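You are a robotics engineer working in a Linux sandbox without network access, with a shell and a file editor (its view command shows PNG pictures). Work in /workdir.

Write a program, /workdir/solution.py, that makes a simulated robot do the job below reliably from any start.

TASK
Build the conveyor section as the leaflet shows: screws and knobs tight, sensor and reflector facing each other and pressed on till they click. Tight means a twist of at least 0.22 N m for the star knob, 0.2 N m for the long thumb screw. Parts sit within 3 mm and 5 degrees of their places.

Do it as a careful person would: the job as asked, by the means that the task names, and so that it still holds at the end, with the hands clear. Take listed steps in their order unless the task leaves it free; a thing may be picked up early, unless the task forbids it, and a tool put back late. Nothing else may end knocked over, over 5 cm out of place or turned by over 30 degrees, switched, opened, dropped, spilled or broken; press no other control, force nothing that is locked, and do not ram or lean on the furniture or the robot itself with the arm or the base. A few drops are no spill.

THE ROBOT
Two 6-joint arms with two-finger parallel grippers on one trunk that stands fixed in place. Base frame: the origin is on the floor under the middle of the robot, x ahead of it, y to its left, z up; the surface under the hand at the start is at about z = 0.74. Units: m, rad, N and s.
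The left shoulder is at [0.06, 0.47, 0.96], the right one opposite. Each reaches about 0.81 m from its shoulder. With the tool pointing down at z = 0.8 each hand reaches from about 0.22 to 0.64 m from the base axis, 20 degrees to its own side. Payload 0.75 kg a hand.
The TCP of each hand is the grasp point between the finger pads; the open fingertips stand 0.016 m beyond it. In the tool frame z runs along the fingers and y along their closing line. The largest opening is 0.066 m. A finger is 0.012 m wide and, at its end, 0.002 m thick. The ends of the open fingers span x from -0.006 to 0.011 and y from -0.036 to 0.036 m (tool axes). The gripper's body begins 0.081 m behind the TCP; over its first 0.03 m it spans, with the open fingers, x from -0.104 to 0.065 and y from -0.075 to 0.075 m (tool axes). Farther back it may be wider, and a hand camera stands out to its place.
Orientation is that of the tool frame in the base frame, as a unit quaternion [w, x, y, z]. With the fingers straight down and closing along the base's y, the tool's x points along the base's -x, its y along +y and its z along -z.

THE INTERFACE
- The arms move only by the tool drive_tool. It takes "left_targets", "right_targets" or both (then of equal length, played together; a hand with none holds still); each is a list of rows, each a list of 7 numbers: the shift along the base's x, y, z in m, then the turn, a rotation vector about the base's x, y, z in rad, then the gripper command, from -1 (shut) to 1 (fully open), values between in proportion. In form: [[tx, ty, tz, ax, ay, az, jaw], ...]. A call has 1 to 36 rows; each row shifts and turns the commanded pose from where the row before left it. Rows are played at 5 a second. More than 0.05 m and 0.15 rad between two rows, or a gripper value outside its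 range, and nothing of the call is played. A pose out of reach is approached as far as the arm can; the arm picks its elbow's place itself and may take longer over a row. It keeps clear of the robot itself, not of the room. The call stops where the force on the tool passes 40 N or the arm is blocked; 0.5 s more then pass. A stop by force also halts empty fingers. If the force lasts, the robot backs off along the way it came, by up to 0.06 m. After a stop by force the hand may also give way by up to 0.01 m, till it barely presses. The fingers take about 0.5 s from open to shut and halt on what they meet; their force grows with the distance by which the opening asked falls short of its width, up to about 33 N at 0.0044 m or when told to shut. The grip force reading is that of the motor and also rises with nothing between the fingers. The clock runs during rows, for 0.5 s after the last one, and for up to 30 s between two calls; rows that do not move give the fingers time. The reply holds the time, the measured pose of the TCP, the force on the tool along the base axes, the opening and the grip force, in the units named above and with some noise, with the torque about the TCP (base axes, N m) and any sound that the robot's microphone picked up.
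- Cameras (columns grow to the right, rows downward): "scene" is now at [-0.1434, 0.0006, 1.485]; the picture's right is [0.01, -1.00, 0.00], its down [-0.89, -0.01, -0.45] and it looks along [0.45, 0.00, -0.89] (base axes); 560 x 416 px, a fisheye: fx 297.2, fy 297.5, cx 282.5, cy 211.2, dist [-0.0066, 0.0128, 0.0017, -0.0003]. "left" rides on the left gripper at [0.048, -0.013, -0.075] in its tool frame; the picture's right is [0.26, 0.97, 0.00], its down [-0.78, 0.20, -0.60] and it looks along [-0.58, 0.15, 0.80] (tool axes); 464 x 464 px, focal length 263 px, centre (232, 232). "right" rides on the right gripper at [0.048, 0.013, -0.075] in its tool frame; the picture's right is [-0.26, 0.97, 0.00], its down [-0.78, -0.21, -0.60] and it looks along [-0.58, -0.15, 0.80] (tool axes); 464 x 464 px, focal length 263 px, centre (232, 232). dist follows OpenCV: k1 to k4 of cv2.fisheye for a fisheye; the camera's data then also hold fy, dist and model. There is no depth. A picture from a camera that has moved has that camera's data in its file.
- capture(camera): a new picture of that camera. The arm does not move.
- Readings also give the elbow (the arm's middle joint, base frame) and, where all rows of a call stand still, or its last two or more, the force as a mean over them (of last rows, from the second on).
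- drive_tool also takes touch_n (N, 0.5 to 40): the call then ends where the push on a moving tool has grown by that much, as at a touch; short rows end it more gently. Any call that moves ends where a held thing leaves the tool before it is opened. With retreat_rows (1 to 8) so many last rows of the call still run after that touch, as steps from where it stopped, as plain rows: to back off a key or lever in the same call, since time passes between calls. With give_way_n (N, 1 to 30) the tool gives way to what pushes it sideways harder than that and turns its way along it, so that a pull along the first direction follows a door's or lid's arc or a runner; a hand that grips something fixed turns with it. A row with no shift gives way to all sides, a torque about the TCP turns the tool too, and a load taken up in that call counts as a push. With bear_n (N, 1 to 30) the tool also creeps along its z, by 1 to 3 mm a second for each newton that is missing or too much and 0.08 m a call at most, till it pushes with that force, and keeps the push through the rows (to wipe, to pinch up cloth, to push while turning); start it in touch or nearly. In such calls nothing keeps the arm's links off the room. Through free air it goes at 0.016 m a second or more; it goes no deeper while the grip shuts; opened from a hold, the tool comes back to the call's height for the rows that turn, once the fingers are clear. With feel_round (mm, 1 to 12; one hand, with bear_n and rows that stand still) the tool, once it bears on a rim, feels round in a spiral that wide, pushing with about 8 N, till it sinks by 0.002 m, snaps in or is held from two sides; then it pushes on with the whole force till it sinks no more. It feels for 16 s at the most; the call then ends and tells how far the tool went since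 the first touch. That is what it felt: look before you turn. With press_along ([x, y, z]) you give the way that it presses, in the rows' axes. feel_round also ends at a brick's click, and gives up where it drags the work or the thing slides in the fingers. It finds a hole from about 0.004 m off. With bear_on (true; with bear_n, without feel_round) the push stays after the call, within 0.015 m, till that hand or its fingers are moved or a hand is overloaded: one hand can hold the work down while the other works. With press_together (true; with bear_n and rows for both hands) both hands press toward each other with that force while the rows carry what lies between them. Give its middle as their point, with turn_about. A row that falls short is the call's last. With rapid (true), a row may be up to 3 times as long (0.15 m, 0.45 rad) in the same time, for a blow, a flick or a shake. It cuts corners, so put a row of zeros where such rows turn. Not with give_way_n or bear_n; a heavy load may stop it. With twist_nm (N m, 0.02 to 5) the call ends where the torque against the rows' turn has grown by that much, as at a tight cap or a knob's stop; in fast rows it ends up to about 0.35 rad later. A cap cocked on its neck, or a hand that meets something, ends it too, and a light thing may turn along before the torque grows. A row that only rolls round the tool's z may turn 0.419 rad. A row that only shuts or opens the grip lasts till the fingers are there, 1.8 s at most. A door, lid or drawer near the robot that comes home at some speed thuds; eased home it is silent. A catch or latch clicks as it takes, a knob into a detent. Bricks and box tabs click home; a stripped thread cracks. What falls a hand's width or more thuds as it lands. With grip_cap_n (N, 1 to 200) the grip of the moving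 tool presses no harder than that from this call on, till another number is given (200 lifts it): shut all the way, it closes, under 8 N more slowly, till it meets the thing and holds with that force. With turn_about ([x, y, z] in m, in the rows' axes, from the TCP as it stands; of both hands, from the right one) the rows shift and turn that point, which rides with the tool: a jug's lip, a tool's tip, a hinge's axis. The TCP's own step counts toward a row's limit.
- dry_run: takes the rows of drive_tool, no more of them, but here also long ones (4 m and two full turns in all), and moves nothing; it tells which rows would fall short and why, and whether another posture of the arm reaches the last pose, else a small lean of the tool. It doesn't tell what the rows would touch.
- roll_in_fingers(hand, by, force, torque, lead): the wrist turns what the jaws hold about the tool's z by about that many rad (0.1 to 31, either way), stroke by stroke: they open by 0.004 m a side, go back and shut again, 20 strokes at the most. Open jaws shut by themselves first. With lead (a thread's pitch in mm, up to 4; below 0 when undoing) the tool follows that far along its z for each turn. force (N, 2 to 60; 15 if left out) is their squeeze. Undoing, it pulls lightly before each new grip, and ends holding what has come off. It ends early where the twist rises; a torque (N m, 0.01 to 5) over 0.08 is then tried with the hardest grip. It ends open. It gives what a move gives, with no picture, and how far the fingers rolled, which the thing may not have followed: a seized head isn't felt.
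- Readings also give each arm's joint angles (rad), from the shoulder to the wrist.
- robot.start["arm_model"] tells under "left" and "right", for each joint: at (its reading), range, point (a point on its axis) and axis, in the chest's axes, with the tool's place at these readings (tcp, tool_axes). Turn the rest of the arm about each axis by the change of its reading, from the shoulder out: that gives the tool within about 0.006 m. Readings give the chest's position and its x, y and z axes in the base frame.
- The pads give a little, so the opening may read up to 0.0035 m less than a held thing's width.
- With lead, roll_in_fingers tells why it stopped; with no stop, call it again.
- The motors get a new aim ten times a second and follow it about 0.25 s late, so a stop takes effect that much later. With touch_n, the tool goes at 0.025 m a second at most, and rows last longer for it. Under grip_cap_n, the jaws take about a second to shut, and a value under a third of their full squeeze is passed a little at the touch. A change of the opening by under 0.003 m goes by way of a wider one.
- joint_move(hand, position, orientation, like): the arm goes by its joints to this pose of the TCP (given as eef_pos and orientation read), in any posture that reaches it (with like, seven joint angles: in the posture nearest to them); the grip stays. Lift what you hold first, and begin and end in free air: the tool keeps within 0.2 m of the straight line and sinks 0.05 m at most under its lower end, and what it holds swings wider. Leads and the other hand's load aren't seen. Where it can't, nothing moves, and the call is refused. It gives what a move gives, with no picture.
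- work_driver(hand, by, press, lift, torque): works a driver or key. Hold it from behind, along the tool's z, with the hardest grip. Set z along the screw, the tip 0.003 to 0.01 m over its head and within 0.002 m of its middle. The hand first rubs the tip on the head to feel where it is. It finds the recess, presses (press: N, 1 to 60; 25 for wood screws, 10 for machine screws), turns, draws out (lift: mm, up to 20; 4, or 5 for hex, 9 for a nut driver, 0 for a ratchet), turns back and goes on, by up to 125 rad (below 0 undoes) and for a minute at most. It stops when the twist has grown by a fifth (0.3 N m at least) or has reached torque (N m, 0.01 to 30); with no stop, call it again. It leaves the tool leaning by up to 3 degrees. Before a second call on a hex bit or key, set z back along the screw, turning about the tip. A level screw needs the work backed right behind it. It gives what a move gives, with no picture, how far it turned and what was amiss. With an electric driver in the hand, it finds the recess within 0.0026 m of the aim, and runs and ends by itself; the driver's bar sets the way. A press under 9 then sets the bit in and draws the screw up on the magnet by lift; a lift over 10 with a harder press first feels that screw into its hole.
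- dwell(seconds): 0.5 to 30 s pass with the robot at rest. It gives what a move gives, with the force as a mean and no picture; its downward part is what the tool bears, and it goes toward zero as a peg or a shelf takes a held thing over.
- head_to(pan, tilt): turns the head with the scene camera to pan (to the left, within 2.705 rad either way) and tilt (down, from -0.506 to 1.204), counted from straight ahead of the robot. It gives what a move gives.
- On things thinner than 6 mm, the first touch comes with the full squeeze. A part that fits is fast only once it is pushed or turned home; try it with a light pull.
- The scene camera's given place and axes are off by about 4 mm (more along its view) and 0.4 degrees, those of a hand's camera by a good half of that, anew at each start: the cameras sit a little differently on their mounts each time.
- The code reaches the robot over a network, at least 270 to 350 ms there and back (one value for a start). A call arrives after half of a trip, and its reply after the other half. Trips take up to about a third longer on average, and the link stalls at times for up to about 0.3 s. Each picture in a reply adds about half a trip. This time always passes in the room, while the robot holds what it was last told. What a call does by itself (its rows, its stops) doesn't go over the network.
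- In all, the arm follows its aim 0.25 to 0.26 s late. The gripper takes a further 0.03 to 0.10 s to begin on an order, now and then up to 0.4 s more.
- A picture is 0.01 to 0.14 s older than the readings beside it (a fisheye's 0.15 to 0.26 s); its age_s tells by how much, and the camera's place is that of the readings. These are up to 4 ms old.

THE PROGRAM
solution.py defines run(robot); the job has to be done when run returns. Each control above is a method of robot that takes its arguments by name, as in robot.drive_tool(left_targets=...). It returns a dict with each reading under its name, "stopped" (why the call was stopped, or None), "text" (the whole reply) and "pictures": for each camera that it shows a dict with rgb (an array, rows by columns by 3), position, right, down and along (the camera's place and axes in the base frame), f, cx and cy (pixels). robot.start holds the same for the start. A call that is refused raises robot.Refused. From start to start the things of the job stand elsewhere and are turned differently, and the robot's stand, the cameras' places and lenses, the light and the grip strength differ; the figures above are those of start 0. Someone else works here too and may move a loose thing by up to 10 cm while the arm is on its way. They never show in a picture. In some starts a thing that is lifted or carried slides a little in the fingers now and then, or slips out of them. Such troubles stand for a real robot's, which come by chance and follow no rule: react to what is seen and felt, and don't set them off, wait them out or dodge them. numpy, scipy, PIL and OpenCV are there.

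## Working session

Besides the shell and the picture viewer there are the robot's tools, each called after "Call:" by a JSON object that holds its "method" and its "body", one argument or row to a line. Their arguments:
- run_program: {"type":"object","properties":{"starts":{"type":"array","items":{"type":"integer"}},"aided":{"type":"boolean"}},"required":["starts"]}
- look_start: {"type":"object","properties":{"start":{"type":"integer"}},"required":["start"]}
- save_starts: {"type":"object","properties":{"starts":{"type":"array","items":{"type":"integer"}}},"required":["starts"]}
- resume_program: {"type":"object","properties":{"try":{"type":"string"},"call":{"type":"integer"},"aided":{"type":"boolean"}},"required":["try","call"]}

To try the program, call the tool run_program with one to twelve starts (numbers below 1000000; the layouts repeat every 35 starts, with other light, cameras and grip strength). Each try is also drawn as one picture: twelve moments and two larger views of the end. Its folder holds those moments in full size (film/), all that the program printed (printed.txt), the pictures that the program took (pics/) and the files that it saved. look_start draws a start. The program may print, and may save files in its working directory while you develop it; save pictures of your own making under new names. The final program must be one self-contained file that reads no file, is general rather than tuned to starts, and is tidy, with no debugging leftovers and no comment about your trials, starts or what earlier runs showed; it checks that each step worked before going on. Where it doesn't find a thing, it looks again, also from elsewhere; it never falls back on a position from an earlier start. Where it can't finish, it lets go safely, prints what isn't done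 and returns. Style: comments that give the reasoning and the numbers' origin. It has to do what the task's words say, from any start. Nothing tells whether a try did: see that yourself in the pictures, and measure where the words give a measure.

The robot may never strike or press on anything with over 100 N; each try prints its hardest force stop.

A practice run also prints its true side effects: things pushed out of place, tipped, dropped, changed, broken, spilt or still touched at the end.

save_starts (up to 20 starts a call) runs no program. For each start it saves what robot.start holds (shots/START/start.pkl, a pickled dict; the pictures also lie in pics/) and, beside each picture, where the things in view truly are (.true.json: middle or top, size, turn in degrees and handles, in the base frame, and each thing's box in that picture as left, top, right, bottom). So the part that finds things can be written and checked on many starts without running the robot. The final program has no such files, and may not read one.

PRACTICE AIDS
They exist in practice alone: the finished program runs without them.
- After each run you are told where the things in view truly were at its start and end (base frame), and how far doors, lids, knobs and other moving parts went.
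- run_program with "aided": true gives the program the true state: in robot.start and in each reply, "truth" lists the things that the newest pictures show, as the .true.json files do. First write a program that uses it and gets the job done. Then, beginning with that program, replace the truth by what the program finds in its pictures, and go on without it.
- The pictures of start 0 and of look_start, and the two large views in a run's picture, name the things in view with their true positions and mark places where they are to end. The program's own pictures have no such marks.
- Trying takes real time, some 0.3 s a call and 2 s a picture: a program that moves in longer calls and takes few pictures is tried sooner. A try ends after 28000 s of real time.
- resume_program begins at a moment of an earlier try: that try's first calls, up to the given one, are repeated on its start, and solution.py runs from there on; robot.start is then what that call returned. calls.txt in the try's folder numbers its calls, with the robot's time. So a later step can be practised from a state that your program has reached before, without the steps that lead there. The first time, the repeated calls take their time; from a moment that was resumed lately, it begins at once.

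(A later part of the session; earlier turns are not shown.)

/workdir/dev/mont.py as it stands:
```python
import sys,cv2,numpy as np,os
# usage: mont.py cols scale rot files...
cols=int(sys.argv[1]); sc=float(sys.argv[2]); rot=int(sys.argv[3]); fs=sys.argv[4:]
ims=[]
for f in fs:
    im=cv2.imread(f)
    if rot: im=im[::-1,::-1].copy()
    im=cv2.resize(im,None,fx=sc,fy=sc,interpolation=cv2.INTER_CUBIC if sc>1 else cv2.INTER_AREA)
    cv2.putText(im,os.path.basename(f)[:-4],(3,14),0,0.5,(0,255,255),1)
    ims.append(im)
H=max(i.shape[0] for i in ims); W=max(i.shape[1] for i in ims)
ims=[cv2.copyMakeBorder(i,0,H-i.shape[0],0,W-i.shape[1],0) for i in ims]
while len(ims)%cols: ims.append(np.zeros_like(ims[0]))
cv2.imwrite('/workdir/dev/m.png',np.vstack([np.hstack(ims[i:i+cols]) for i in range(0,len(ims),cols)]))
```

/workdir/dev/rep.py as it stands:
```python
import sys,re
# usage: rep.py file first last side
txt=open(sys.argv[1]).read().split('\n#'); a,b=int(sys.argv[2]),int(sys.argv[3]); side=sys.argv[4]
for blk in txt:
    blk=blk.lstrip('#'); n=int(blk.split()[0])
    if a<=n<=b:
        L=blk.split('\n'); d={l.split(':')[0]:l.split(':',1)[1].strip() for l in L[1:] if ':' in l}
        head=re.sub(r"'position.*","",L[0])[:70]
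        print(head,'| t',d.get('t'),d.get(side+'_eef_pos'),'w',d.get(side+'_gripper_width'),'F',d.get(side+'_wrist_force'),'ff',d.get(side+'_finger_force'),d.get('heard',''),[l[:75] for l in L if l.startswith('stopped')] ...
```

Call:
{"method": "run_program", "body": {
  "starts": [0,1,2,6,9,13,15],
  "aided": true
}}

```text
start 0: the program ran to its end; ended at 2075 s after 1030 calls; force stops 0; side effects: none; picture: runs/028_start0/film.png
truly, at the start (base frame, m): conveyor frame middle [0.506, 0.044, 0.785], turned -96.0 degrees; short steel roller middle [0.325, 0.304, 0.762], turned -67.0 degrees; short steel roller middle [0.371, 0.324, 0.762], turned -67.0 degrees; short steel roller middle [0.417, 0.344, 0.762], turned -67.0 degrees; short steel roller middle [0.462, 0.364, 0.762], turned -67.0 degrees; short steel roller middle [0.694, 0.317, 0.754], turned 123.0 degrees; short steel roller middle [0.554, 0.404, 0.762], turned -67.0 degrees; guide rail middle [0.298, 0.031, 0.751], turned 94.0 degrees; guide rail middle [0.368, 0.058, 0.751], turned -90.0 degrees; end stop middle [0.541, -0.259, 0.762], turned -83.0 degrees; star knob middle [0.361, -0.209, 0.752], turned -5.0 degrees; star knob middle [0.422, -0.508, 0.752], turned 144.0 degrees; long thumb screw middle [0.29, -0.29, 0.749], turned 13.0 degrees; long thumb screw middle [0.351, -0.382, 0.749], turned -19.0 degrees; light sensor middle [0.294, -0.438, 0.76], turned -78.0 degrees; reflector middle [0.553, -0.386, 0.76], turned 31.0 degrees
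truly, at the end (base frame, m): conveyor frame middle [0.385, -0.053, 0.785], turned -87.0 degrees; short steel roller middle [0.325, 0.304, 0.762], turned -67.0 degrees; short steel roller middle [0.371, 0.324, 0.762], turned -67.0 degrees; short steel roller middle [0.417, 0.344, 0.762], turned -67.0 degrees; short steel roller middle [0.462, 0.364, 0.762], turned -67.0 degrees; short steel roller middle [0.694, 0.317, 0.754], turned 123.0 degrees; short steel roller middle [0.554, 0.404, 0.762], turned -67.0 degrees; guide rail middle [0.461, -0.025, 0.807], turned 93.0 degrees; guide rail middle [0.307, -0.034, 0.807], turned -87.0 degrees; end stop middle [0.392, -0.203, 0.804], turned -87.0 degrees; star knob middle [0.363, -0.523, 0.752], turned -54.0 degrees; star knob middle [0.461, -0.026, 0.83], turned -94.0 degrees; long thumb screw middle [0.428, -0.208, 0.809], turned -172.0 degrees; long thumb screw middle [0.356, -0.211, 0.809], turned -165.0 degrees; light sensor middle [0.294, -0.438, 0.76], turned -78.0 degrees; reflector middle [0.701, -0.429, 0.75], turned 90.0 degrees
While fitting the far thumb screw: the thumb screw slipped out of the fingers.
While fitting the near rail: the guide rail slipped out of the fingers.
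While tightening the far star knob: the grip on the star knob closed to 0 mm.
While tightening the far star knob: the star knob is no longer where it was.
While looking for the star knob: it was not found.
While looking for the star knob: it was not found.
While looking for the star knob: it was not found.
While looking for the star knob: it was not found.
Not done: far star knob, near star knob, reflector, light sensor.

start 1: the program ran to its end; ended at 2149 s after 918 calls; force stops 0; side effects: none; picture: runs/028_start1/film.png
truly, at the start (base frame, m): conveyor frame middle [0.5, -0.008, 0.785], turned -90.0 degrees; short steel roller middle [0.417, 0.394, 0.762], turned -104.0 degrees; short steel roller middle [0.465, 0.382, 0.762], turned -104.0 degrees; short steel roller middle [0.514, 0.37, 0.762], turned -104.0 degrees; short steel roller middle [0.563, 0.359, 0.762], turned -104.0 degrees; short steel roller middle [0.441, 0.246, 0.754], turned 2.0 degrees; short steel roller middle [0.66, 0.335, 0.762], turned -104.0 degrees; guide rail middle [0.303, 0.044, 0.751], turned -87.0 degrees; guide rail middle [0.376, 0.048, 0.751], turned 91.0 degrees; end stop middle [0.336, -0.284, 0.762], turned 77.0 degrees; star knob middle [0.443, -0.24, 0.752], turned 116.0 degrees; star knob middle [0.499, -0.485, 0.752], turned -4.0 degrees; long thumb screw middle [0.597, -0.336, 0.75], turned 26.0 degrees; long thumb screw middle [0.511, -0.251, 0.749], turned 167.0 degrees; light sensor middle [0.595, -0.461, 0.76], turned 125.0 degrees; reflector middle [0.324, -0.41, 0.76], turned -9.0 degrees
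truly, at the end (base frame, m): conveyor frame middle [0.402, 0.048, 0.785], turned -81.0 degrees; short steel roller middle [0.417, 0.394, 0.762], turned -104.0 degrees; short steel roller middle [0.465, 0.382, 0.762], turned -104.0 degrees; short steel roller middle [0.514, 0.37, 0.762], turned -104.0 degrees; short steel roller middle [0.563, 0.359, 0.762], turned -104.0 degrees; short steel roller middle [0.441, 0.246, 0.754], turned 2.0 degrees; short steel roller middle [0.66, 0.335, 0.762], turned -104.0 degrees; guide rail middle [0.35, 0.398, 0.751], turned 69.0 degrees; guide rail middle [0.524, 0.506, 0.751], turned 150.0 degrees; end stop middle [0.429, -0.104, 0.804], turned -78.0 degrees; star knob middle [0.443, -0.24, 0.752], turned 116.0 degrees; star knob middle [0.499, -0.485, 0.752], turned -4.0 degrees; long thumb screw middle [0.389, -0.133, 0.814], turned 174.0 degrees; long thumb screw middle [0.463, -0.101, 0.809], turned -179.0 degrees; light sensor middle [0.595, -0.461, 0.76], turned 125.0 degrees; reflector middle [0.324, -0.41, 0.76], turned -9.0 degrees
While fitting the end stop: the end stop came to lie 3.0 mm off its holes.
While tightening the far thumb screw: the grip on the thumb screw closed to 0 mm.
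While tightening the far thumb screw: the thumb screw is no longer where it was.
While looking for the thumb screw: it was not found.
While looking for the thumb screw: it was not found.
While fitting the far thumb screw: the thumb screw is no longer where it was.
While fitting the far thumb screw: the thumb screw is no longer where it was.
While fitting the far thumb screw: the thumb screw is no longer where it was.
While fitting the far thumb screw: the thumb screw is no longer where it was.
Not done: far thumb screw, near thumb screw, far rail, near rail, far star knob, near star knob, reflector, light sensor.

start 2: the program ran to its end; ended at 659 s after 311 calls; force stops 0; side effects: stop screw1 is still touched; picture: runs/028_start2/film.png
truly, at the start (base frame, m): conveyor frame middle [0.519, 0.178, 0.785], turned -91.0 degrees; short steel roller middle [0.318, 0.487, 0.762], turned -94.0 degrees; short steel roller middle [0.368, 0.483, 0.762], turned -94.0 degrees; short steel roller middle [0.418, 0.479, 0.762], turned -94.0 degrees; short steel roller middle [0.468, 0.476, 0.762], turned -94.0 degrees; short steel roller middle [0.518, 0.472, 0.762], turned -94.0 degrees; short steel roller middle [0.568, 0.468, 0.762], turned -94.0 degrees; guide rail middle [0.325, 0.172, 0.751], turned -93.0 degrees; guide rail middle [0.38, 0.198, 0.751], turned 93.0 degrees; end stop middle [0.412, -0.355, 0.762], turned 89.0 degrees; star knob middle [0.373, -0.068, 0.752], turned -172.0 degrees; star knob middle [0.523, -0.34, 0.752], turned -164.0 degrees; long thumb screw middle [0.637, -0.214, 0.749], turned 149.0 degrees; long thumb screw middle [0.567, -0.107, 0.749], turned 52.0 degrees; light sensor middle [0.313, -0.071,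 0.76], turned 115.0 degrees; reflector middle [0.287, -0.22, 0.76], turned 93.0 degrees
truly, at the end (base frame, m): conveyor frame middle [0.404, 0.202, 0.785], turned -98.0 degrees; short steel roller middle [0.318, 0.487, 0.762], turned -94.0 degrees; short steel roller middle [0.368, 0.483, 0.762], turned -94.0 degrees; short steel roller middle [0.418, 0.479, 0.762], turned -94.0 degrees; short steel roller middle [0.468, 0.476, 0.762], turned -94.0 degrees; short steel roller middle [0.518, 0.472, 0.762], turned -94.0 degrees; short steel roller middle [0.568, 0.468, 0.762], turned -94.0 degrees; guide rail middle [0.414, 0.602, 0.751], turned 0.0 degrees; guide rail middle [0.453, 0.647, 0.751], turned 180.0 degrees; end stop middle [0.382, 0.052, 0.804], turned -98.0 degrees; star knob middle [0.373, -0.068, 0.752], turned -173.0 degrees; star knob middle [0.523, -0.34, 0.752], turned -164.0 degrees; long thumb screw middle [0.279, 0.583, 1.006], turned 117.0 degrees; long thumb screw middle [0.418, 0.042, 0.817], turned -165.0 degrees; light sensor middle [0.313, -0.071, 0.76], turned 115.0 degrees; reflector middle [0.287, -0.22, 0.76], turned 93.0 degrees
While fitting the near thumb screw: a move was refused (it found no way there; nothing moved).
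Then: a move was refused (it found no way there; nothing moved).
Then: a move was refused (it found no way there; nothing moved).
Then: a move was refused (it found no way there; nothing moved).
Not done: far thumb screw, near thumb screw, far rail, near rail, far star knob, near star knob, reflector, light sensor.

start 6: the program ran to its end; ended at 573 s after 232 calls; force stops 0; side effects: none; picture: runs/028_start6/film.png
truly, at the start (base frame, m): conveyor frame middle [0.537, 0.129, 0.785], turned -85.0 degrees; short steel roller middle [0.303, 0.458, 0.762], turned -95.0 degrees; short steel roller middle [0.353, 0.454, 0.762], turned -95.0 degrees; short steel roller middle [0.403, 0.45, 0.762], turned -95.0 degrees; short steel roller middle [0.453, 0.446, 0.762], turned -95.0 degrees; short steel roller middle [0.503, 0.442, 0.762], turned -95.0 degrees; short steel roller middle [0.727, 0.402, 0.754], turned 48.0 degrees; guide rail middle [0.301, 0.165, 0.751], turned 84.0 degrees; guide rail middle [0.377, 0.163, 0.751], turned 88.0 degrees; end stop middle [0.459, -0.134, 0.762], turned -84.0 degrees; star knob middle [0.3, -0.099, 0.752], turned 92.0 degrees; star knob middle [0.597, -0.157, 0.752], turned 31.0 degrees; long thumb screw middle [0.317, -0.346, 0.749], turned -145.0 degrees; long thumb screw middle [0.324, -0.036, 0.75], turned -84.0 degrees; light sensor middle [0.487, -0.374, 0.76], turned 86.0 degrees; reflector middle [0.441, -0.198, 0.76], turned 92.0 degrees
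truly, at the end (base frame, m): conveyor frame middle [0.377, 0.18, 0.785], turned -98.0 degrees; short steel roller middle [0.303, 0.458, 0.762], turned -95.0 degrees; short steel roller middle [0.353, 0.454, 0.762], turned -95.0 degrees; short steel roller middle [0.403, 0.45, 0.762], turned -95.0 degrees; short steel roller middle [0.453, 0.446, 0.762], turned -95.0 degrees; short steel roller middle [0.503, 0.442, 0.762], turned -95.0 degrees; short steel roller middle [0.727, 0.402, 0.754], turned 48.0 degrees; guide rail middle [0.421, 0.568, 0.751], turned 170.0 degrees; guide rail middle [0.448, 0.605, 0.751], turned 170.0 degrees; end stop middle [0.356, 0.031, 0.804], turned -98.0 degrees; star knob middle [0.3, -0.099, 0.752], turned 92.0 degrees; star knob middle [0.597, -0.157, 0.752], turned 31.0 degrees; long thumb screw middle [0.317, -0.346, 0.749], turned -145.0 degrees; long thumb screw middle [0.328, -0.033, 0.749], turned -77.0 degrees; light sensor middle [0.487, -0.374, 0.76], turned 86.0 degrees; reflector middle [0.441, -0.198, 0.76], turned 92.0 degrees
While bringing the frame near: the guide rail is no longer where it was.
While fitting the far thumb screw: the grip on the thumb screw closed to 0 mm.
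While fitting the far thumb screw: the grip on the thumb screw closed to 0 mm.
While fitting the far thumb screw: the grip on the thumb screw closed to 0 mm.
Then: a move was refused (it found no way there; nothing moved).
Then: a move was refused (it found no way there; nothing moved).
Then: a move was refused (it found no way there; nothing moved).
While fitting the far thumb screw: the grip on the thumb screw closed to 0 mm.
Not done: far thumb screw, near thumb screw, far rail, near rail, far star knob, near star knob, reflector, light sensor.

start 9: the program ran to its end; ended at 2266 s after 1015 calls; force stops 0; side effects: none; picture: runs/028_start9/film.png
truly, at the start (base frame, m): conveyor frame middle [0.524, 0.086, 0.785], turned -87.0 degrees; short steel roller middle [0.295, 0.381, 0.762], turned -87.0 degrees; short steel roller middle [0.345, 0.383, 0.762], turned -87.0 degrees; short steel roller middle [0.395, 0.386, 0.762], turned -87.0 degrees; short steel roller middle [0.445, 0.388, 0.762], turned -87.0 degrees; short steel roller middle [0.495, 0.391, 0.762], turned -87.0 degrees; short steel roller middle [0.545, 0.393, 0.762], turned -87.0 degrees; guide rail middle [0.291, 0.102, 0.751], turned -92.0 degrees; guide rail middle [0.382, 0.132, 0.751], turned -84.0 degrees; end stop middle [0.474, -0.173, 0.762], turned 154.0 degrees; star knob middle [0.37, -0.115, 0.752], turned -139.0 degrees; star knob middle [0.587, -0.146, 0.752], turned 62.0 degrees; long thumb screw middle [0.688, -0.26, 0.749], turned 171.0 degrees; long thumb screw middle [0.338, -0.249, 0.749], turned 25.0 degrees; light sensor middle [0.449, -0.387, 0.76], turned 127.0 degrees; reflector middle [0.612, -0.379, 0.76], turned -16.0 degrees
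truly, at the end (base frame, m): conveyor frame middle [0.452, 0.129, 0.785], turned -90.0 degrees; short steel roller middle [0.295, 0.381, 0.762], turned -87.0 degrees; short steel roller middle [0.345, 0.383, 0.762], turned -87.0 degrees; short steel roller middle [0.395, 0.386, 0.762], turned -87.0 degrees; short steel roller middle [0.445, 0.388, 0.762], turned -87.0 degrees; short steel roller middle [0.495, 0.391, 0.762], turned -87.0 degrees; short steel roller middle [0.545, 0.393, 0.762], turned -87.0 degrees; guide rail middle [0.291, 0.102, 0.751], turned -92.0 degrees; guide rail middle [0.414, 0.504, 0.751], turned 0.0 degrees; end stop middle [0.452, -0.022, 0.804], turned -91.0 degrees; star knob middle [0.37, -0.115, 0.752], turned -139.0 degrees; star knob middle [0.587, -0.146, 0.752], turned 62.0 degrees; long thumb screw middle [0.415, -0.028, 0.809], turned -96.0 degrees; long thumb screw middle [0.487, -0.028, 0.809], turned -161.0 degrees; light sensor middle [0.449, -0.387, 0.76], turned 127.0 degrees; reflector middle [0.612, -0.379, 0.76], turned -16.0 degrees
While tightening the near thumb screw: the grip on the thumb screw closed to 0 mm.
While tightening the near thumb screw: the thumb screw is no longer where it was.
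While fitting the near thumb screw: neither hand can bring the thumb screw to its place.
While fitting the near thumb screw: the thumb screw is no longer where it was.
While looking for the thumb screw: it was not found.
While fitting the near thumb screw: the thumb screw is no longer where it was.
While looking for the thumb screw: it was not found.
While looking for the thumb screw: it was not found.
While looking for the thumb screw: it was not found.
Not done: near thumb screw, far rail, near rail, far star knob, near star knob, reflector, light sensor.

start 13: the program ran to its end; ended at 1796 s after 806 calls; force stops 0; side effects: none; picture: runs/028_start13/film.png
truly, at the start (base frame, m): conveyor frame middle [0.518, 0.086, 0.785], turned -84.0 degrees; short steel roller middle [0.312, 0.417, 0.762], turned -106.0 degrees; short steel roller middle [0.361, 0.404, 0.762], turned -106.0 degrees; short steel roller middle [0.409, 0.39, 0.762], turned -106.0 degrees; short steel roller middle [0.457, 0.377, 0.762], turned -106.0 degrees; short steel roller middle [0.505, 0.363, 0.762], turned -106.0 degrees; short steel roller middle [0.656, 0.45, 0.754], turned 99.0 degrees; guide rail middle [0.302, 0.006, 0.751], turned -97.0 degrees; guide rail middle [0.371, 0.057, 0.751], turned -95.0 degrees; end stop middle [0.624, -0.229, 0.762], turned -92.0 degrees; star knob middle [0.425, -0.176, 0.752], turned -51.0 degrees; star knob middle [0.332, -0.179, 0.752], turned -106.0 degrees; long thumb screw middle [0.336, -0.305, 0.75], turned 39.0 degrees; long thumb screw middle [0.384, -0.399, 0.75], turned 33.0 degrees; light sensor middle [0.477, -0.451, 0.76], turned -63.0 degrees; reflector middle [0.58, -0.124, 0.76], turned -27.0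 degrees
truly, at the end (base frame, m): conveyor frame middle [0.431, 0.116, 0.785], turned -88.0 degrees; short steel roller middle [0.312, 0.417, 0.762], turned -106.0 degrees; short steel roller middle [0.361, 0.404, 0.762], turned -106.0 degrees; short steel roller middle [0.409, 0.39, 0.762], turned -106.0 degrees; short steel roller middle [0.457, 0.377, 0.762], turned -106.0 degrees; short steel roller middle [0.505, 0.363, 0.762], turned -106.0 degrees; short steel roller middle [0.656, 0.45, 0.754], turned 99.0 degrees; guide rail middle [0.468, 0.495, 0.751], turned -20.0 degrees; guide rail middle [0.479, 0.604, 0.751], turned -10.0 degrees; end stop middle [0.437, -0.035, 0.804], turned -88.0 degrees; star knob middle [0.425, -0.176, 0.752], turned -51.0 degrees; star knob middle [0.332, -0.179, 0.752], turned -106.0 degrees; long thumb screw middle [0.472, -0.04, 0.809], turned 176.0 degrees; long thumb screw middle [0.4, -0.042, 0.809], turned 144.0 degrees; light sensor middle [0.477, -0.451, 0.76], turned -63.0 degrees; reflector middle [0.58, -0.124, 0.76], turned -27.0 degrees
While tightening the far thumb screw: the grip on the thumb screw closed to 16 mm.
While tightening the near thumb screw: the grip on the thumb screw closed to 0 mm.
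While tightening the near thumb screw: the thumb screw is no longer where it was.
While looking for the thumb screw: it was not found.
While looking for the thumb screw: it was not found.
While looking for the thumb screw: it was not found.
While looking for the thumb screw: it was not found.
Not done: near thumb screw, far rail, near rail, far star knob, near star knob, reflector, light sensor.

start 15: the program ran to its end; ended at 410 s after 185 calls; force stops 1, the hardest at 51 N; side effects: none; picture: runs/028_start15/film.png
truly, at the start (base frame, m): conveyor frame middle [0.518, 0.104, 0.785], turned -91.0 degrees; short steel roller middle [0.315, 0.454, 0.762], turned -98.0 degrees; short steel roller middle [0.364, 0.447, 0.762], turned -98.0 degrees; short steel roller middle [0.414, 0.44, 0.762], turned -98.0 degrees; short steel roller middle [0.463, 0.433, 0.762], turned -98.0 degrees; short steel roller middle [0.513, 0.426, 0.762], turned -98.0 degrees; short steel roller middle [0.562, 0.419, 0.762], turned -98.0 degrees; guide rail middle [0.325, 0.069, 0.751], turned 88.0 degrees; guide rail middle [0.388, 0.125, 0.751], turned -95.0 degrees; end stop middle [0.458, -0.127, 0.762], turned -71.0 degrees; star knob middle [0.274, 0.076, 0.752], turned -90.0 degrees; star knob middle [0.63, -0.144, 0.752], turned 33.0 degrees; long thumb screw middle [0.349, -0.165, 0.75], turned -116.0 degrees; long thumb screw middle [0.623, -0.238, 0.749], turned 112.0 degrees; light sensor middle [0.316, -0.365, 0.76], turned 123.0 degrees; reflector middle [0.485, -0.207, 0.76], turned 89.0 degrees
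truly, at the end (base frame, m): conveyor frame middle [0.407, 0.138, 0.785], turned -98.0 degrees; short steel roller middle [0.315, 0.454, 0.762], turned -98.0 degrees; short steel roller middle [0.364, 0.447, 0.762], turned -98.0 degrees; short steel roller middle [0.414, 0.44, 0.762], turned -98.0 degrees; short steel roller middle [0.463, 0.433, 0.762], turned -98.0 degrees; short steel roller middle [0.513, 0.426, 0.762], turned -98.0 degrees; short steel roller middle [0.562, 0.419, 0.762], turned -98.0 degrees; guide rail middle [0.415, 0.558, 0.751], turned 170.0 degrees; guide rail middle [0.477, 0.595, 0.751], turned 170.0 degrees; end stop middle [0.385, -0.013, 0.804], turned -98.0 degrees; star knob middle [0.274, 0.076, 0.752], turned -90.0 degrees; star knob middle [0.63, -0.144, 0.752], turned 33.0 degrees; long thumb screw middle [0.623, -0.238, 0.749], turned 112.0 degrees; light sensor middle [0.316, -0.365, 0.76], turned 123.0 degrees; reflector middle [0.485, -0.207, 0.76], turned 89.0 degrees; screw block middle [0.455, -0.26, 0.75], turned -90.0 degrees
While fitting the far thumb screw: the grip on the thumb screw closed to 0 mm.
Then: a move was refused (it found no way there; nothing moved).
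Then: a move was refused (it found no way there; nothing moved).
Then: a move was refused (it found no way there; nothing moved).
While fitting the far thumb screw: the grip on the thumb screw closed to 14 mm.
Then: a move was refused (it found no way there; nothing moved).
Then: a move was refused (it found no way there; nothing moved).
Then: a move was refused (it found no way there; nothing moved).
While fitting the far thumb screw: the grip on the thumb screw closed to 0 mm.
Then: a move was refused (it found no way there; nothing moved).
Then: a move was refused (it found no way there; nothing moved).
Then: a move was refused (it found no way there; nothing moved).
While fitting the far thumb screw: the thumb screw is no longer where it was.
Then: a move was refused (it found no way there; nothing moved).
Then: a move was refused (it found no way there; nothing moved).
Then: a move was refused (it found no way there; nothing moved).
Not done: far thumb screw, near thumb screw, far rail, near rail, far star knob, near star knob, reflector, light sensor.
```

```bash
cd /workdir; ls runs | tail -8; cat /tmp/o2all.log | cut -c1-220
```

```text
027_start9
028_start0
028_start1
028_start13
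028_start15
028_start2
028_start6
028_start9
0 carries 21 t 20 lead 45 right | shifts: rail knob rail screw | hard: screw 3.80/-52 
1 carries 19 t 12 lead 54 left | shifts: rail rail screw knob | hard: screw 4.27/-58 screw 3.80/-58 
2 carries 20 t 14 lead 40 left | shifts: rail rail screw* knob knob | hard: reflector 5.23/-48 
3 carries 19 t 14 lead 40 left | shifts: rail rail knob knob | hard: screw 4.87/-58 reflector 3.74/42 
4 carries 18 t 19 lead 46 left | shifts: rail knob knob | hard: screw 4.70/-58 screw 5.22/-76 
5 carries 23 t 59 lead 41 right | shifts: screw rail reflector screw | hard: screw 4.54/-64 
6 carries 20 t 14 lead 52 left | shifts: rail screw rail knob knob | hard: roller 3.73/30 screw 5.64/-70 
7 carries 3 t 8 lead 48 right | shifts: rail knob rail | hard:  ["('bringing the frame near', Trouble('no place was found to put the thumb screw out of the way'))"]
8 carries 9 t 16 lead 55 left | shifts: rail screw reflector rail | hard:  ["('fitting the roller 6', Trouble('neither hand can bring the roller to its place'))"]
9 carries 18 t 18 lead 53 left | shifts: rail knob knob | hard: screw 3.69/-52 reflector 4.87/-30 
10 carries 25 t 50 lead 42 right | shifts: rail sensor rail knob stop knob | hard: screw 3.87/-52 screw 3.74/-52 
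11 carries 20 t 32 lead 45 left | shifts: rail rail screw knob knob | hard: screw 3.68/-46 screw 3.61/-46 
12 carries 16 t 27 lead 40 left | shifts: rail rail stop knob | hard:  ["('fitting the near star knob', Trouble('neither hand can bring the star knob to its place'))"]
13 carries 20 t 17 lead 53 left | shifts: rail rail knob knob reflector | hard:  
14 carries 21 t 19 lead 40 left | shifts: rail rail screw knob knob reflector | hard:  
15 carries 18 t 13 lead 47 left | shifts: rail rail knob | hard: screw 3.89/-52 screw 5.05/-58 
16 carries 22 t 22 lead 47 right | shifts: screw rail rail knob | hard: screw 5.74/-70 
17 carries 19 t 11 lead 51 left | shifts: rail roller knob knob | hard: screw 3.59/-58 
18 carries 22 t 14 lead 45 left | shifts: rail rail roller* screw knob knob reflector | hard:  
19 carries 20 t 11 lead 50 left | shifts: rail rail screw knob knob | hard: screw 4.68/-58 screw 3.53/-52 
20 carries 24 t 21 lead 45 right | shifts: knob rail rail stop knob knob | hard: screw 5.80/-76 screw 5.52/-64 
21 carries 19 t 10 lead 52 left | shifts: rail rail knob knob | hard: roller 5.67/24 screw 4.03/-64 
22 carries 19 t 12 lead 43 left | shifts: rail rail knob knob | hard:  
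23 carries 19 t 11 lead 45 left | shifts: rail rail knob knob | hard: reflector 5.35/-42 
24 carries 7 t 13 lead 45 left | shifts: rail rail | hard:  ["('fitting the roller 6', Trouble('neither hand can bring the roller to its place'))"]
25 carries 24 t 28 lead 43 right | shifts: rail reflector knob rail screw | hard:  
26 carries 19 t 11 lead 53 left | shifts: rail knob rail knob* | hard: screw 4.43/-64 screw 4.20/-58 
27 carries 20 t 12 lead 40 left | shifts: rail knob rail knob reflector | hard:  
28 carries 20 t 14 lead 40 left | shifts: rail stop knob knob reflector | hard: screw 4.05/-58 sensor 4.97/-30 
29 carries 20 t 9 lead 50 left | shifts: rail rail roller knob knob | hard: screw 4.26/-52 
30 carries 19 t 14 lead 52 left | shifts: rail rail knob knob | hard: screw 4.92/-64 
31 carries 20 t 15 lead 46 left | shifts: rail knob reflector screw knob | hard: stop 5.03/-18 
32 carries 21 t 13 lead 40 left | shifts: rail rail roller* stop knob knob | hard: stop 3.93/-30 screw 5.40/-70 
33 carries 18 t 12 lead 51 left | shifts: rail knob knob | hard:  
34 carries 18 t 10 lead 56 left | shifts: rail knob knob | hard: screw 3.97/-52 screw 5.55/-64 
```

```bash
cd /workdir; awk '/fitting the far thumb/{f=1} f' runs/028_start0/log.txt | cut -c1-200 | grep -v "merit\|guess\|sweep\|stock" | head -230
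```

```text
== checkpoint 189 fitting the far thumb screw t=411
 415.4 p49 thumb screw right score 0.74 n 155 [ 1.8 -1.7 -0.2  1.6 -0.1  0.6]
plan thumb screw right 3.96 -52 37
 420.9 p50 thumb screw right score 0.71 n 149 [-0.2  0.6  0.1 -0.2 -0.  -0.6]
  grip 24.5 of 25.0 [ 0.4 -0.2  0.8 -0.1 -0.2  0. ]
   slid? 0.82 0.83 110 [-0.3 -1.  -0.   0.1 -0.3 -1. ]
 430.6 p51 held thumb screw right score 0.82 n 110 [-1.  -0.2 -0.1 -0.1 -0.4  0.8]
TROUBLE fitting the far thumb screw the thumb screw slipped out of the fingers
== checkpoint 209 fitting the far thumb screw t=445
 449.6 p53 thumb screw right score 0.76 n 152 [ 0.4  0.8 -0.  -0.5  0.  -0.1]
plan thumb screw right 3.56 -52 37
 455.6 p54 thumb screw right score 0.71 n 149 [-0.3  0.9 -0.1  0.8 -0.1 -0.2]
  grip 25.0 of 25.0 [ 2.2 -0.6  0.  -0.4 -0.4 -0. ]
   slid? 0.79 0.81 112 [ 0.1 -2.1 -0.4  0.1 -0.3 -2.1]
 462.2 p55 held thumb screw right score 0.79 n 113 [-2.   0.1  0.3 -0.  -0.8  1.7]
   slid? 0.71 0.74 112 [-0.2 -2.1  0.3  0.2 -0.7 -2.2]
 470.7 p56 held thumb screw right score 0.71 n 113 [ 1.8  0.5 -0.2  0.6 -1.4  1. ]
 470.7 p57 frame right score 0.80 n 402 [-1.2  0.6  0.9  0.4  0.2  0.2]
  align [  0.4   1.2 -13.3   0.2  -0.1   0.3] lean 53
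   slid? 0.71 0.74 112 [-0.2 -2.1  0.3  0.2 -0.7 -2.1]
 473.7 p58 held thumb screw right score 0.71 n 113 [ 1.8  0.5 -0.2  0.6 -1.4  1. ]
 473.7 p59 frame right score 0.80 n 367 [-0.1  0.   0.2  0.4  0.1  0. ]
  align [  0.4   0.4 -12.3  -0.1   0.2  -0.1] lean 52
   peck 0 [0. 0.] [-1.4 -0.3  1.7 -0.   0.5  0.2]
  down [ 0.1  1.2 -0.8  0.4  0.1  0.2] [ 1.4 -1.1  6.1]
 485.0 p60 frame right score 0.76 n 444 [-0.  -0.   0.2  0.4  0.1 -0.1]
 485.0 p61 seated thumb screw right score 0.69 n 127 [-0.2  1.3 -0.9 -0.4 -0.6 -0. ]
== checkpoint 232 fitting the near thumb screw t=485
 491.1 p62 thumb screw right score 0.70 n 152 [ 1.  -2.9 -0.2 -0.3  0.1 -0.3]
plan thumb screw right 4.81 -64 37
 497.8 p63 thumb screw right score 0.72 n 137 [-0.6  0.5 -0.6 -0.4  0.2 -0.1]
  grip 24.4 of 25.0 [ 0.8  0.6  0.2 -0.2 -0.  -0.1]
   slid? 0.81 0.82 100 [-0.5 -0.9 -0.4  0.   0.4 -0.8]
 507.5 p64 held thumb screw right score 0.81 n 100 [-1.1 -0.3  0.   0.  -0.2  0.8]
   slid? 0.69 0.69 99 [-1.1 -0.9  0.9  0.  -0.3 -0.8]
 517.8 p65 held thumb screw right score 0.69 n 100 [ 0.6  0.4  0.5  0.2 -0.5  0.2]
 517.8 p66 frame right score 0.68 n 359 [ 0.2  0.5  0.7  0.5  0.1 -0. ]
  align [  0.6   0.3 -14.4   0.9  -0.1   0.1] lean 65
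   slid? 0.75 0.75 103 [-0.4 -0.7 -0.1  0.   0.7 -0.6]
 520.7 p67 held thumb screw right score 0.75 n 100 [ 0.6  0.4  0.5  0.2 -0.5  0.2]
 520.7 p68 frame right score 0.71 n 342 [ 0.1  0.3  0.3  0.4  0.1 -0. ]
  align [  0.4   0.6 -12.3   0.2  -0.1  -0. ] lean 65
   peck 0 [0. 0.] [-0.  -0.2  2.2 -0.2  0.2 -0.2]
  down [-1.1  0.2 -0.3  0.2  0.2  0.3] [-5.9 -4.3  8.8]
 532.1 p69 frame right score 0.63 n 202 [-0.1  0.1  0.1  0.2  0.   0.1]
 532.1 p70 seated thumb screw right score 0.66 n 133 [-0.7 -1.  -0.1 -0.4  0.6  0. ]
== checkpoint 259 tightening the far thumb screw t=532
 537.5 p71 frame right score 0.75 n 239 [ 0.2 -1.  -0.2  0.1  0.2  0.1]
 537.5 p72 seated thumb screw right score 0.65 n 94 [-0.7  0.1 -0.5 -0.1  0.2  0. ]
 552.2 stroke 0 w 24.8 turned 5.68 -0.029947408483974786 -0.09 [-0.4 -1.8 -0.1] [-0.9 -0.3  5.3] None 
 567.2 stroke 1 w 25.0 turned 5.70 0.009536111159086733 -0.08 [ 0.4 -1.   0.1] [-1.2 -0.2  5.5] None 
 581.1 stroke 2 w 25.0 turned 5.69 0.07983343657143686 -0.02 [ 0.3 -1.  -0.3] [ 0.3 -1.2  4.4] None 
 595.0 stroke 3 w 24.5 turned 5.69 0.03037684566316284 -0.04 [ 1.  -0.1 -0.9] [ 0.2 -0.7  3.5] None 
 608.9 stroke 4 w 24.1 turned 5.69 0.08018872551938251 -0.10 [-0.  -1.7 -0.6] [0.4 0.4 4.4] None 
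 624.1 stroke 5 w 24.4 turned 5.68 -0.03977222894752969 -0.08 [-0.1 -1.7 -0.6] [-0.9 -2.4  4.2] None 
 637.9 stroke 6 w 24.8 turned 4.81 0.08018234748608483 0.22 [ 0.3 -1.7 -1.4] [-0.8 -0.1 -0.2] stopped in row 13 (right hand): the torq 
 649.2 stroke 7 w 24.5 turned 0.06 0.05954204068000592 0.20 [ 0.6 -1.1 -0.1] [-1.4 -1.1  0. ] stopped in row 3 (right hand): the torqu 
 655.6 p73 frame right score 0.77 n 283 [ 0.4  0.1 -0.2  0.1  0.  -0. ]
 655.6 p74 seated thumb screw right score 0.65 n 78 [-0.5  0.5 -0.4  0.1  0.1 -0. ]
== checkpoint 335 tightening the near thumb screw t=656
 657.5 p75 frame right score 0.80 n 164 [-0.3  0.4 -0.2  0.1  0.1  0.1]
 657.5 p76 seated thumb screw right score 0.67 n 96 [-0.8 -0.3 -0.7  0.   0.6  0. ]
 670.0 stroke 0 w 24.2 turned 5.69 -0.07995425223530792 -0.07 [-0.3 -0.1 -1.5] [-0.3 -0.8  3.2] None 
 684.1 stroke 1 w 24.4 turned 5.68 0.010440141354719424 -0.12 [-0.3  0.1  1. ] [ 0.2 -1.6  6.7] None 
 698.3 stroke 2 w 24.6 turned 5.68 0.020081102007983305 -0.12 [-0.3  0.  -0.1] [-2.1 -1.2  6. ] None 
 711.5 stroke 3 w 24.8 turned 5.67 -0.028943304326435517 -0.06 [-0.   0.4 -0.6] [-1.3 -1.3  5.8] None 
 724.4 stroke 4 w 25.1 turned 5.67 -0.0385592216023615 -0.06 [-0.1  0.4 -0.7] [0.2 0.1 2.9] None 
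 738.4 stroke 5 w 24.9 turned 5.69 0.02990055443334356 -0.09 [-0.3  0.1  0.1] [-1.5 -0.4  2.4] None 
 750.9 stroke 6 w 24.2 turned 4.19 -0.05871830667781169 0.27 [-0.5  0.1 -0.6] [ 0.2 -0.4 -0.2] stopped in row 12 (right hand): the torq 
 765.8 stroke 7 w 24.6 turned 0.58 0.060003478954007955 -0.39 [ 2.6 -0.4 -1.3] [-0.4 -2.5  3.8] None 
 776.0 stroke 8 w 24.7 turned 1.04 0.07958916321525768 0.57 [ 6.  -4.7 -0.6] [1.  1.  0.3] stopped in row 4 (right hand): the torqu 
 785.4 stroke 9 w 24.4 turned 0.04 0.06996064431946727 0.21 [-0.4 -0.2 -0.5] [-0.1  0.4  0. ] stopped in row 3 (right hand): the torqu 
 791.8 p77 frame right score 0.82 n 182 [-0.2  0.  -0.2  0.1  0.   0.1]
 791.8 p78 seated thumb screw right score 0.71 n 80 [-0.4 -0.4 -0.7 -0.  -0.   0. ]
== checkpoint 420 fitting the far rail t=792
 800.2 p79 guide rail right score 0.85 n 247 [ 0.7 -2.9 -0.7 -0.1 -0.1 -0. ]
plan guide rail right 0.10 -6 34
 804.5 p80 guide rail right score 0.91 n 182 [-1.   0.4 -0.8 -0.2  0.3 -0. ]
  grip 21.7 of 22.0 [ 0.9 -0.3  0.5 -0.1 -0.3  0. ]
   slid? 0.84 0.87 153 [ 2.   0.4 -0.7  0.4  0.1  0. ]
 813.5 p81 held guide rail right score 0.84 n 153 [-1.   0.1 -0.1 -0.2  0.  -0. ]
   slid? 0.77 0.80 153 [ 2.   0.4 -0.8  0.3  0.2  0.1]
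 819.4 p82 held guide rail right score 0.77 n 154 [-0.2 -1.  -0.1 -0.1 -0.1 -0.1]
 819.4 p83 frame right score 0.81 n 87 [ 0.7  0.2 -0.2 -0.1 -0.1 -0.1]
  align [  2.4   0.1 -39.5   0.1  -0.3  -0.1] lean 6
   slid? 0.78 0.81 153 [ 2.   0.4 -0.9  0.3  0.3  0.2]
 822.5 p84 held guide rail right score 0.78 n 153 [-0.3 -1.  -0.  -0.1 -0.1 -0.1]
 822.5 p85 frame right score 0.76 n 86 [ 0.5  0.1 -0.2 -0.1 -0.1 -0. ]
  align [  0.8   0.6 -38.9   0.1  -0.3   0. ] lean 6
   peck 0 [0. 0.] [-0.8 -0.8 26.7 -0.3  0.3 -0.1]
  down [0.1 0.8 0.4 0.  0.  0. ] [ 0.5 -0.2  7. ]
 835.3 p86 frame right score 0.73 n 109 [ 0.4 -0.  -0.   0.1  0.   0. ]
 835.3 p87 seated guide rail right score 0.87 n 171 [ 0.5 -0.5  0.7  0.1 -0.7  0.1]
== checkpoint 445 fitting the near rail t=835
 843.0 p88 guide rail right score 0.74 n 273 [ 2.  -2.3 -1.  -0.1 -0.1 -0. ]
plan guide rail right 0.04 0 34
 847.7 p89 guide rail right score 0.90 n 183 [-0.3  0.1 -0.9 -0.2  0.2 -0. ]
  grip 21.9 of 22.0 [-0.8 -0.3 -1.5  0.1  0.1 -0. ]
   slid? 0.83 0.87 156 [ 0.8  0.3 -1.5  0.3 -0.1  0.1]
 858.0 p90 held guide rail right score 0.83 n 158 [-0.1  0.1  0.4  0.1 -0.4 -0.1]
TROUBLE fitting the near rail the guide rail slipped out of the fingers
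== checkpoint 465 looking for the guide rail t=872
== checkpoint 471 fitting the near rail t=884
 887.9 p93 guide rail right score 0.90 n 256 [-0.   0.2 -0.9 -0.1 -0.   0.1]
plan guide rail right 0.11 6 34
 892.4 p94 guide rail right score 0.91 n 158 [-0.2  0.7 -0.2 -0.2  0.1 -0. ]
  grip 21.5 of 22.0 [-0.   0.1 -0.8 -0.  -0.  -0.1]
   slid? 0.81 0.86 154 [ 2.6  0.4 -0.8  0.3  0.4  0.1]
 902.5 p95 held guide rail right score 0.81 n 155 [-1.3 -0.4  0.2 -0.2  0.2 -0.1]
   slid? 0.82 0.84 157 [ 2.   0.3 -0.7  0.3  0.5  0.3]
 908.4 p96 held guide rail right score 0.82 n 158 [-0.2 -1.2  0.2 -0.3 -0.2 -0.2]
 908.4 p97 frame right score 0.69 n 124 [0.6 1.  0.1 0.1 0.1 0. ]
  align [  1.5   1.  -39.9   0.2   0.2  -0.1] lean 6
   slid? 0.78 0.80 159 [ 0.7  0.   0.8 -0.2 -0.   0. ]
 911.5 p98 held guide rail right score 0.78 n 157 [-0.1 -1.1 -0.1 -0.2  0.  -0.1]
 911.5 p99 frame right score 0.87 n 159 [0.6 0.4 0.  0.1 0.2 0. ]
  align [ -0.8   0.3 -38.8   0.   -0.1  -0. ] lean 6
   peck 0 [0. 0.] [-0.3 -0.2 28.4 -0.2  0.1 -0.1]
  down [-0.4  0.2  1.   0.  -0.   0. ] [-0.9 -1.8  8. ]
 923.4 p100 frame right score 0.79 n 153 [-0.   0.2  0.   0.2  0.1 -0. ]
 923.4 p101 seated guide rail right score 0.89 n 181 [ 0.7 -0.7  0.8  0.1  0.1  0.1]
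== checkpoint 496 fitting the far star knob t=923
 928.2 p102 star knob right score 0.68 n 100 [ 10.2 -14.5   0.1  -0.    0.    6.8]
plan star knob right 0.30 0 47
 930.2 p103 star knob right score 0.69 n 150 [-0.5  0.2 -0.4  0.   0.   0.1]
  grip 34.6 of 35.0 [ 0.2  0.4 -0.2  0.  -0.   0.1]
   slid? 0.72 0.73 126 [ 0.9  0.3 -0.   0.   0.4 -0.2]
 937.8 p104 held star knob right score 0.72 n 127 [-0.6  0.4 -0.1  0.   0.1  0.1]
   slid? 0.73 0.74 128 [ 0.9  0.2 -0.  -0.   0.5 -0.1]
 950.4 p105 held star knob right score 0.73 n 129 [ 0.7  0.1 -0.1  0.  -0.1  0.1]
 950.4 p106 frame right score 0.72 n 221 [ 0.1 -1.2  0.   0.   0.1  0. ]
  align [ 0.4 -1.1 -7.5  0.1 -0.2  0.4] lean 0
   slid? 0.73 0.74 128 [ 0.9  0.2 -0.  -0.   0.5 -0. ]
 952.6 p107 held star knob right score 0.73 n 129 [ 0.7  0.1 -0.1  0.  -0.1  0. ]
 952.6 p108 frame right score 0.71 n 224 [-0.1 -0.5  0.1  0.   0.1 -0. ]
  align [ 0.1 -0.3 -7.7 -0.1 -0.1 -0.3] lean 0
   peck 0 [0. 0.] [ 0.1 -0.4  0.2 -0.1  0.1 -0.1]
   knob None [ 0.1 -0.8 -1. ] pull [-0.1 -0.2  0.2] [ -4.2  -4.6 -14.9] 
== checkpoint 519 tightening the far star knob t=966
 980.0 stroke 0 w 33.9 turned 5.69 -0.0301168909428351 -0.08 [-0.   0.6  0.2] [-1.3 -2.2  5.3] None 
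 994.8 stroke 1 w 32.1 turned 5.69 -0.019782202246494088 -0.07 [0.1 0.4 0.3] [-2.6 -1.9  2.4] None 
1009.1 stroke 2 w 33.5 turned 5.68 -0.019890421797087145 -0.09 [ 0.6  0.7 -1.1] [1.3 0.2 6.3] None 
1023.2 stroke 3 w 33.9 turned 5.69 0.020044665964905367 -0.07 [ 0.5 -0.  -0.4] [-2.3 -2.8  3.7] None 
1037.9 stroke 4 w 34.7 turned 5.69 0.02961187271693408 -0.13 [0.1 0.3 0.2] [2.  1.3 7.2] None 
1051.8 stroke 5 w 33.5 turned 4.39 -0.020634535954010123 0.65 [-9.8  7.9  0.2] [-8.1 -3.6 -0.8] stopped in row 13 (right hand): the torq 
TROUBLE tightening the far star knob the grip on the star knob closed to 0 mm
== checkpoint 580 tightening the far star knob t=1068
1069.4 p109 frame right score 0.07 n 309 [ 0.3 -0.6  0.   0.   0.   0. ]
1069.4 p110 seated star knob right score 0.10 n 147 [-0.3 -1.2  0.   0.3 -0.  18.8]
1076.1 p111 frame right score 0.07 n 206 [ 0.4 -1.2 -0.1 -0.   0.  -0.1]
1076.1 p112 seated star knob right score 0.16 n 152 [ 1.9  0.4  0.1 -0.   0.4 54.9]
TROUBLE tightening the far star knob the star knob is no longer where it was
== checkpoint 591 looking for the star knob t=1086
TROUBLE looking for the star knob it was not found
== checkpoint 702 looking for the star knob t=1342
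TROUBLE looking for the star knob it was not found
== checkpoint 810 looking for the star knob t=1576
TROUBLE looking for the star knob it was not found
== checkpoint 920 looking for the star knob t=1824
TROUBLE looking for the star knob it was not found
```

```bash
cd /workdir; grep -n "  frame \[" runs/028_start0/log.txt; python3 dev/rep.py runs/028_start0/replies.txt 560 582 right | cut -c1-260; python3 dev/mont.py 3 0.5 0 runs/028_start0/v/{107,108,109,110,111,112}.jpg
```

```text
118:  frame [ 0.36 -0.07] -89.6 (np.float64(0.5177581444409154), np.float64(-0.014467255666772538))
560 drive_tool {'right_targets': 14, 'rapid': True, 'twist_nm': 0.3} | t 1037.9 [0.4418, -0.0498, 0.8531] w 0.0347 F [2.0, 1.3, 7.2] ff 33.0  
561 joint_move {'hand': 'right',  | t 1039.0 [0.4419, -0.0498, 0.8531] w 0.0347 F [5.3, 4.3, 4.8] ff 33.2  
562 drive_tool {'right_targets': 1} | t 1040.4 [0.4425, -0.0492, 0.8525] w 0.0468 F [4.9, 5.5, -0.1] ff 0.1  
563 drive_tool {'right_targets': 14, 'rapid': True} | t 1044.2 [0.4417, -0.0499, 0.8549] w 0.0468 F [-0.4, -0.7, 0.7] ff 0.0  
564 joint_move {'hand': 'right',  | t 1045.2 [0.4411, -0.05, 0.8548] w 0.0468 F [-2.4, -2.8, -0.7] ff 0.1  
565 drive_tool {'right_targets': 1} | t 1046.2 [0.4418, -0.0497, 0.8534] w 0.0468 F [3.5, 2.8, 1.6] ff 0.1  
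566 drive_tool {'right_targets': 1} | t 1047.5 [0.4421, -0.0503, 0.8534] w 0.0335 F [6.1, 5.8, 3.1] ff 33.3  
567 drive_tool {'right_targets': 1} | t 1048.5 [0.4421, -0.0503, 0.8533] w 0.0335 F [-1.4, 0.0, 6.4] ff 32.9  
568 drive_tool {'right_targets': 14, 'rapid': True, 'twist_nm': 0.3} | t 1051.8 [0.4319, -0.0422, 0.8524] w 0.0271 F [-8.1, -3.6, -0.8] ff 33.2  ['stopped in row 13 (right hand): the torque grew by the amount asked; the co']
569 joint_move {'hand': 'right',  | t 1052.9 [0.4317, -0.0423, 0.8525] w 0.0271 F [3.6, 4.0, 2.0] ff 33.7  
570 drive_tool {'right_targets': 1} | t 1054.1 [0.4308, -0.0423, 0.8526] w 0.0473 F [-3.3, -4.0, -0.2] ff 0.0  
571 drive_tool {'right_targets': 11, 'rapid': True} | t 1057.1 [0.4677, -0.0735, 0.8529] w 0.0456 F [8.9, -4.9, 1.5] ff 0.1  
572 joint_move {'hand': 'right',  | t 1058.2 [0.467, -0.0739, 0.8542] w 0.0468 F [0.1, 0.7, 0.5] ff 0.2  
573 drive_tool {'right_targets': 2} | t 1059.5 [0.4674, -0.0731, 0.8545] w 0.046 F [3.9, -5.9, 4.8] ff 0.0  
574 drive_tool {'right_targets': 2} | t 1060.7 [0.4674, -0.0731, 0.8544] w 0.046 F [7.9, -4.0, 8.8] ff 0.1  
575 drive_tool {'right_targets': 1} | t 1062.0 [0.4411, -0.0504, 0.8499] w 0.0 F [4.9, 2.0, 8.0] ff 26.2  
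576 joint_move {'hand': 'right',  | t 1063.0 [0.4364, -0.0476, 0.8502] w 0.0 F [-2.0, -2.6, -0.3] ff 25.8  
577 joint_move {'hand': 'right',  | t 1064.0 [0.4324, -0.0439, 0.8502] w 0.0 F [1.2, 1.4, 0.5] ff 25.8  
578 drive_tool {'right_targets': 1} | t 1065.3 [0.4317, -0.0433, 0.8482] w 0.0464 F [4.5, 5.9, 0.3] ff 0.1  
579 drive_tool {'right_targets': 6} | t 1067.3 [0.4265, -0.0396, 0.8878] w 0.0464 F [0.1, -0.7, -2.6] ff 0.0  
580 joint_move {'hand': 'right',  | t 1068.4 [0.4224, -0.0362, 0.8882] w 0.0464 F [2.1, 2.5, 0.1] ff 0.1  
581 drive_tool {'right_targets': 1} | t 1069.4 [0.437, -0.0475, 0.8795] w 0.0464 F [0.9, 0.6, 0.8] ff 0.1  
```

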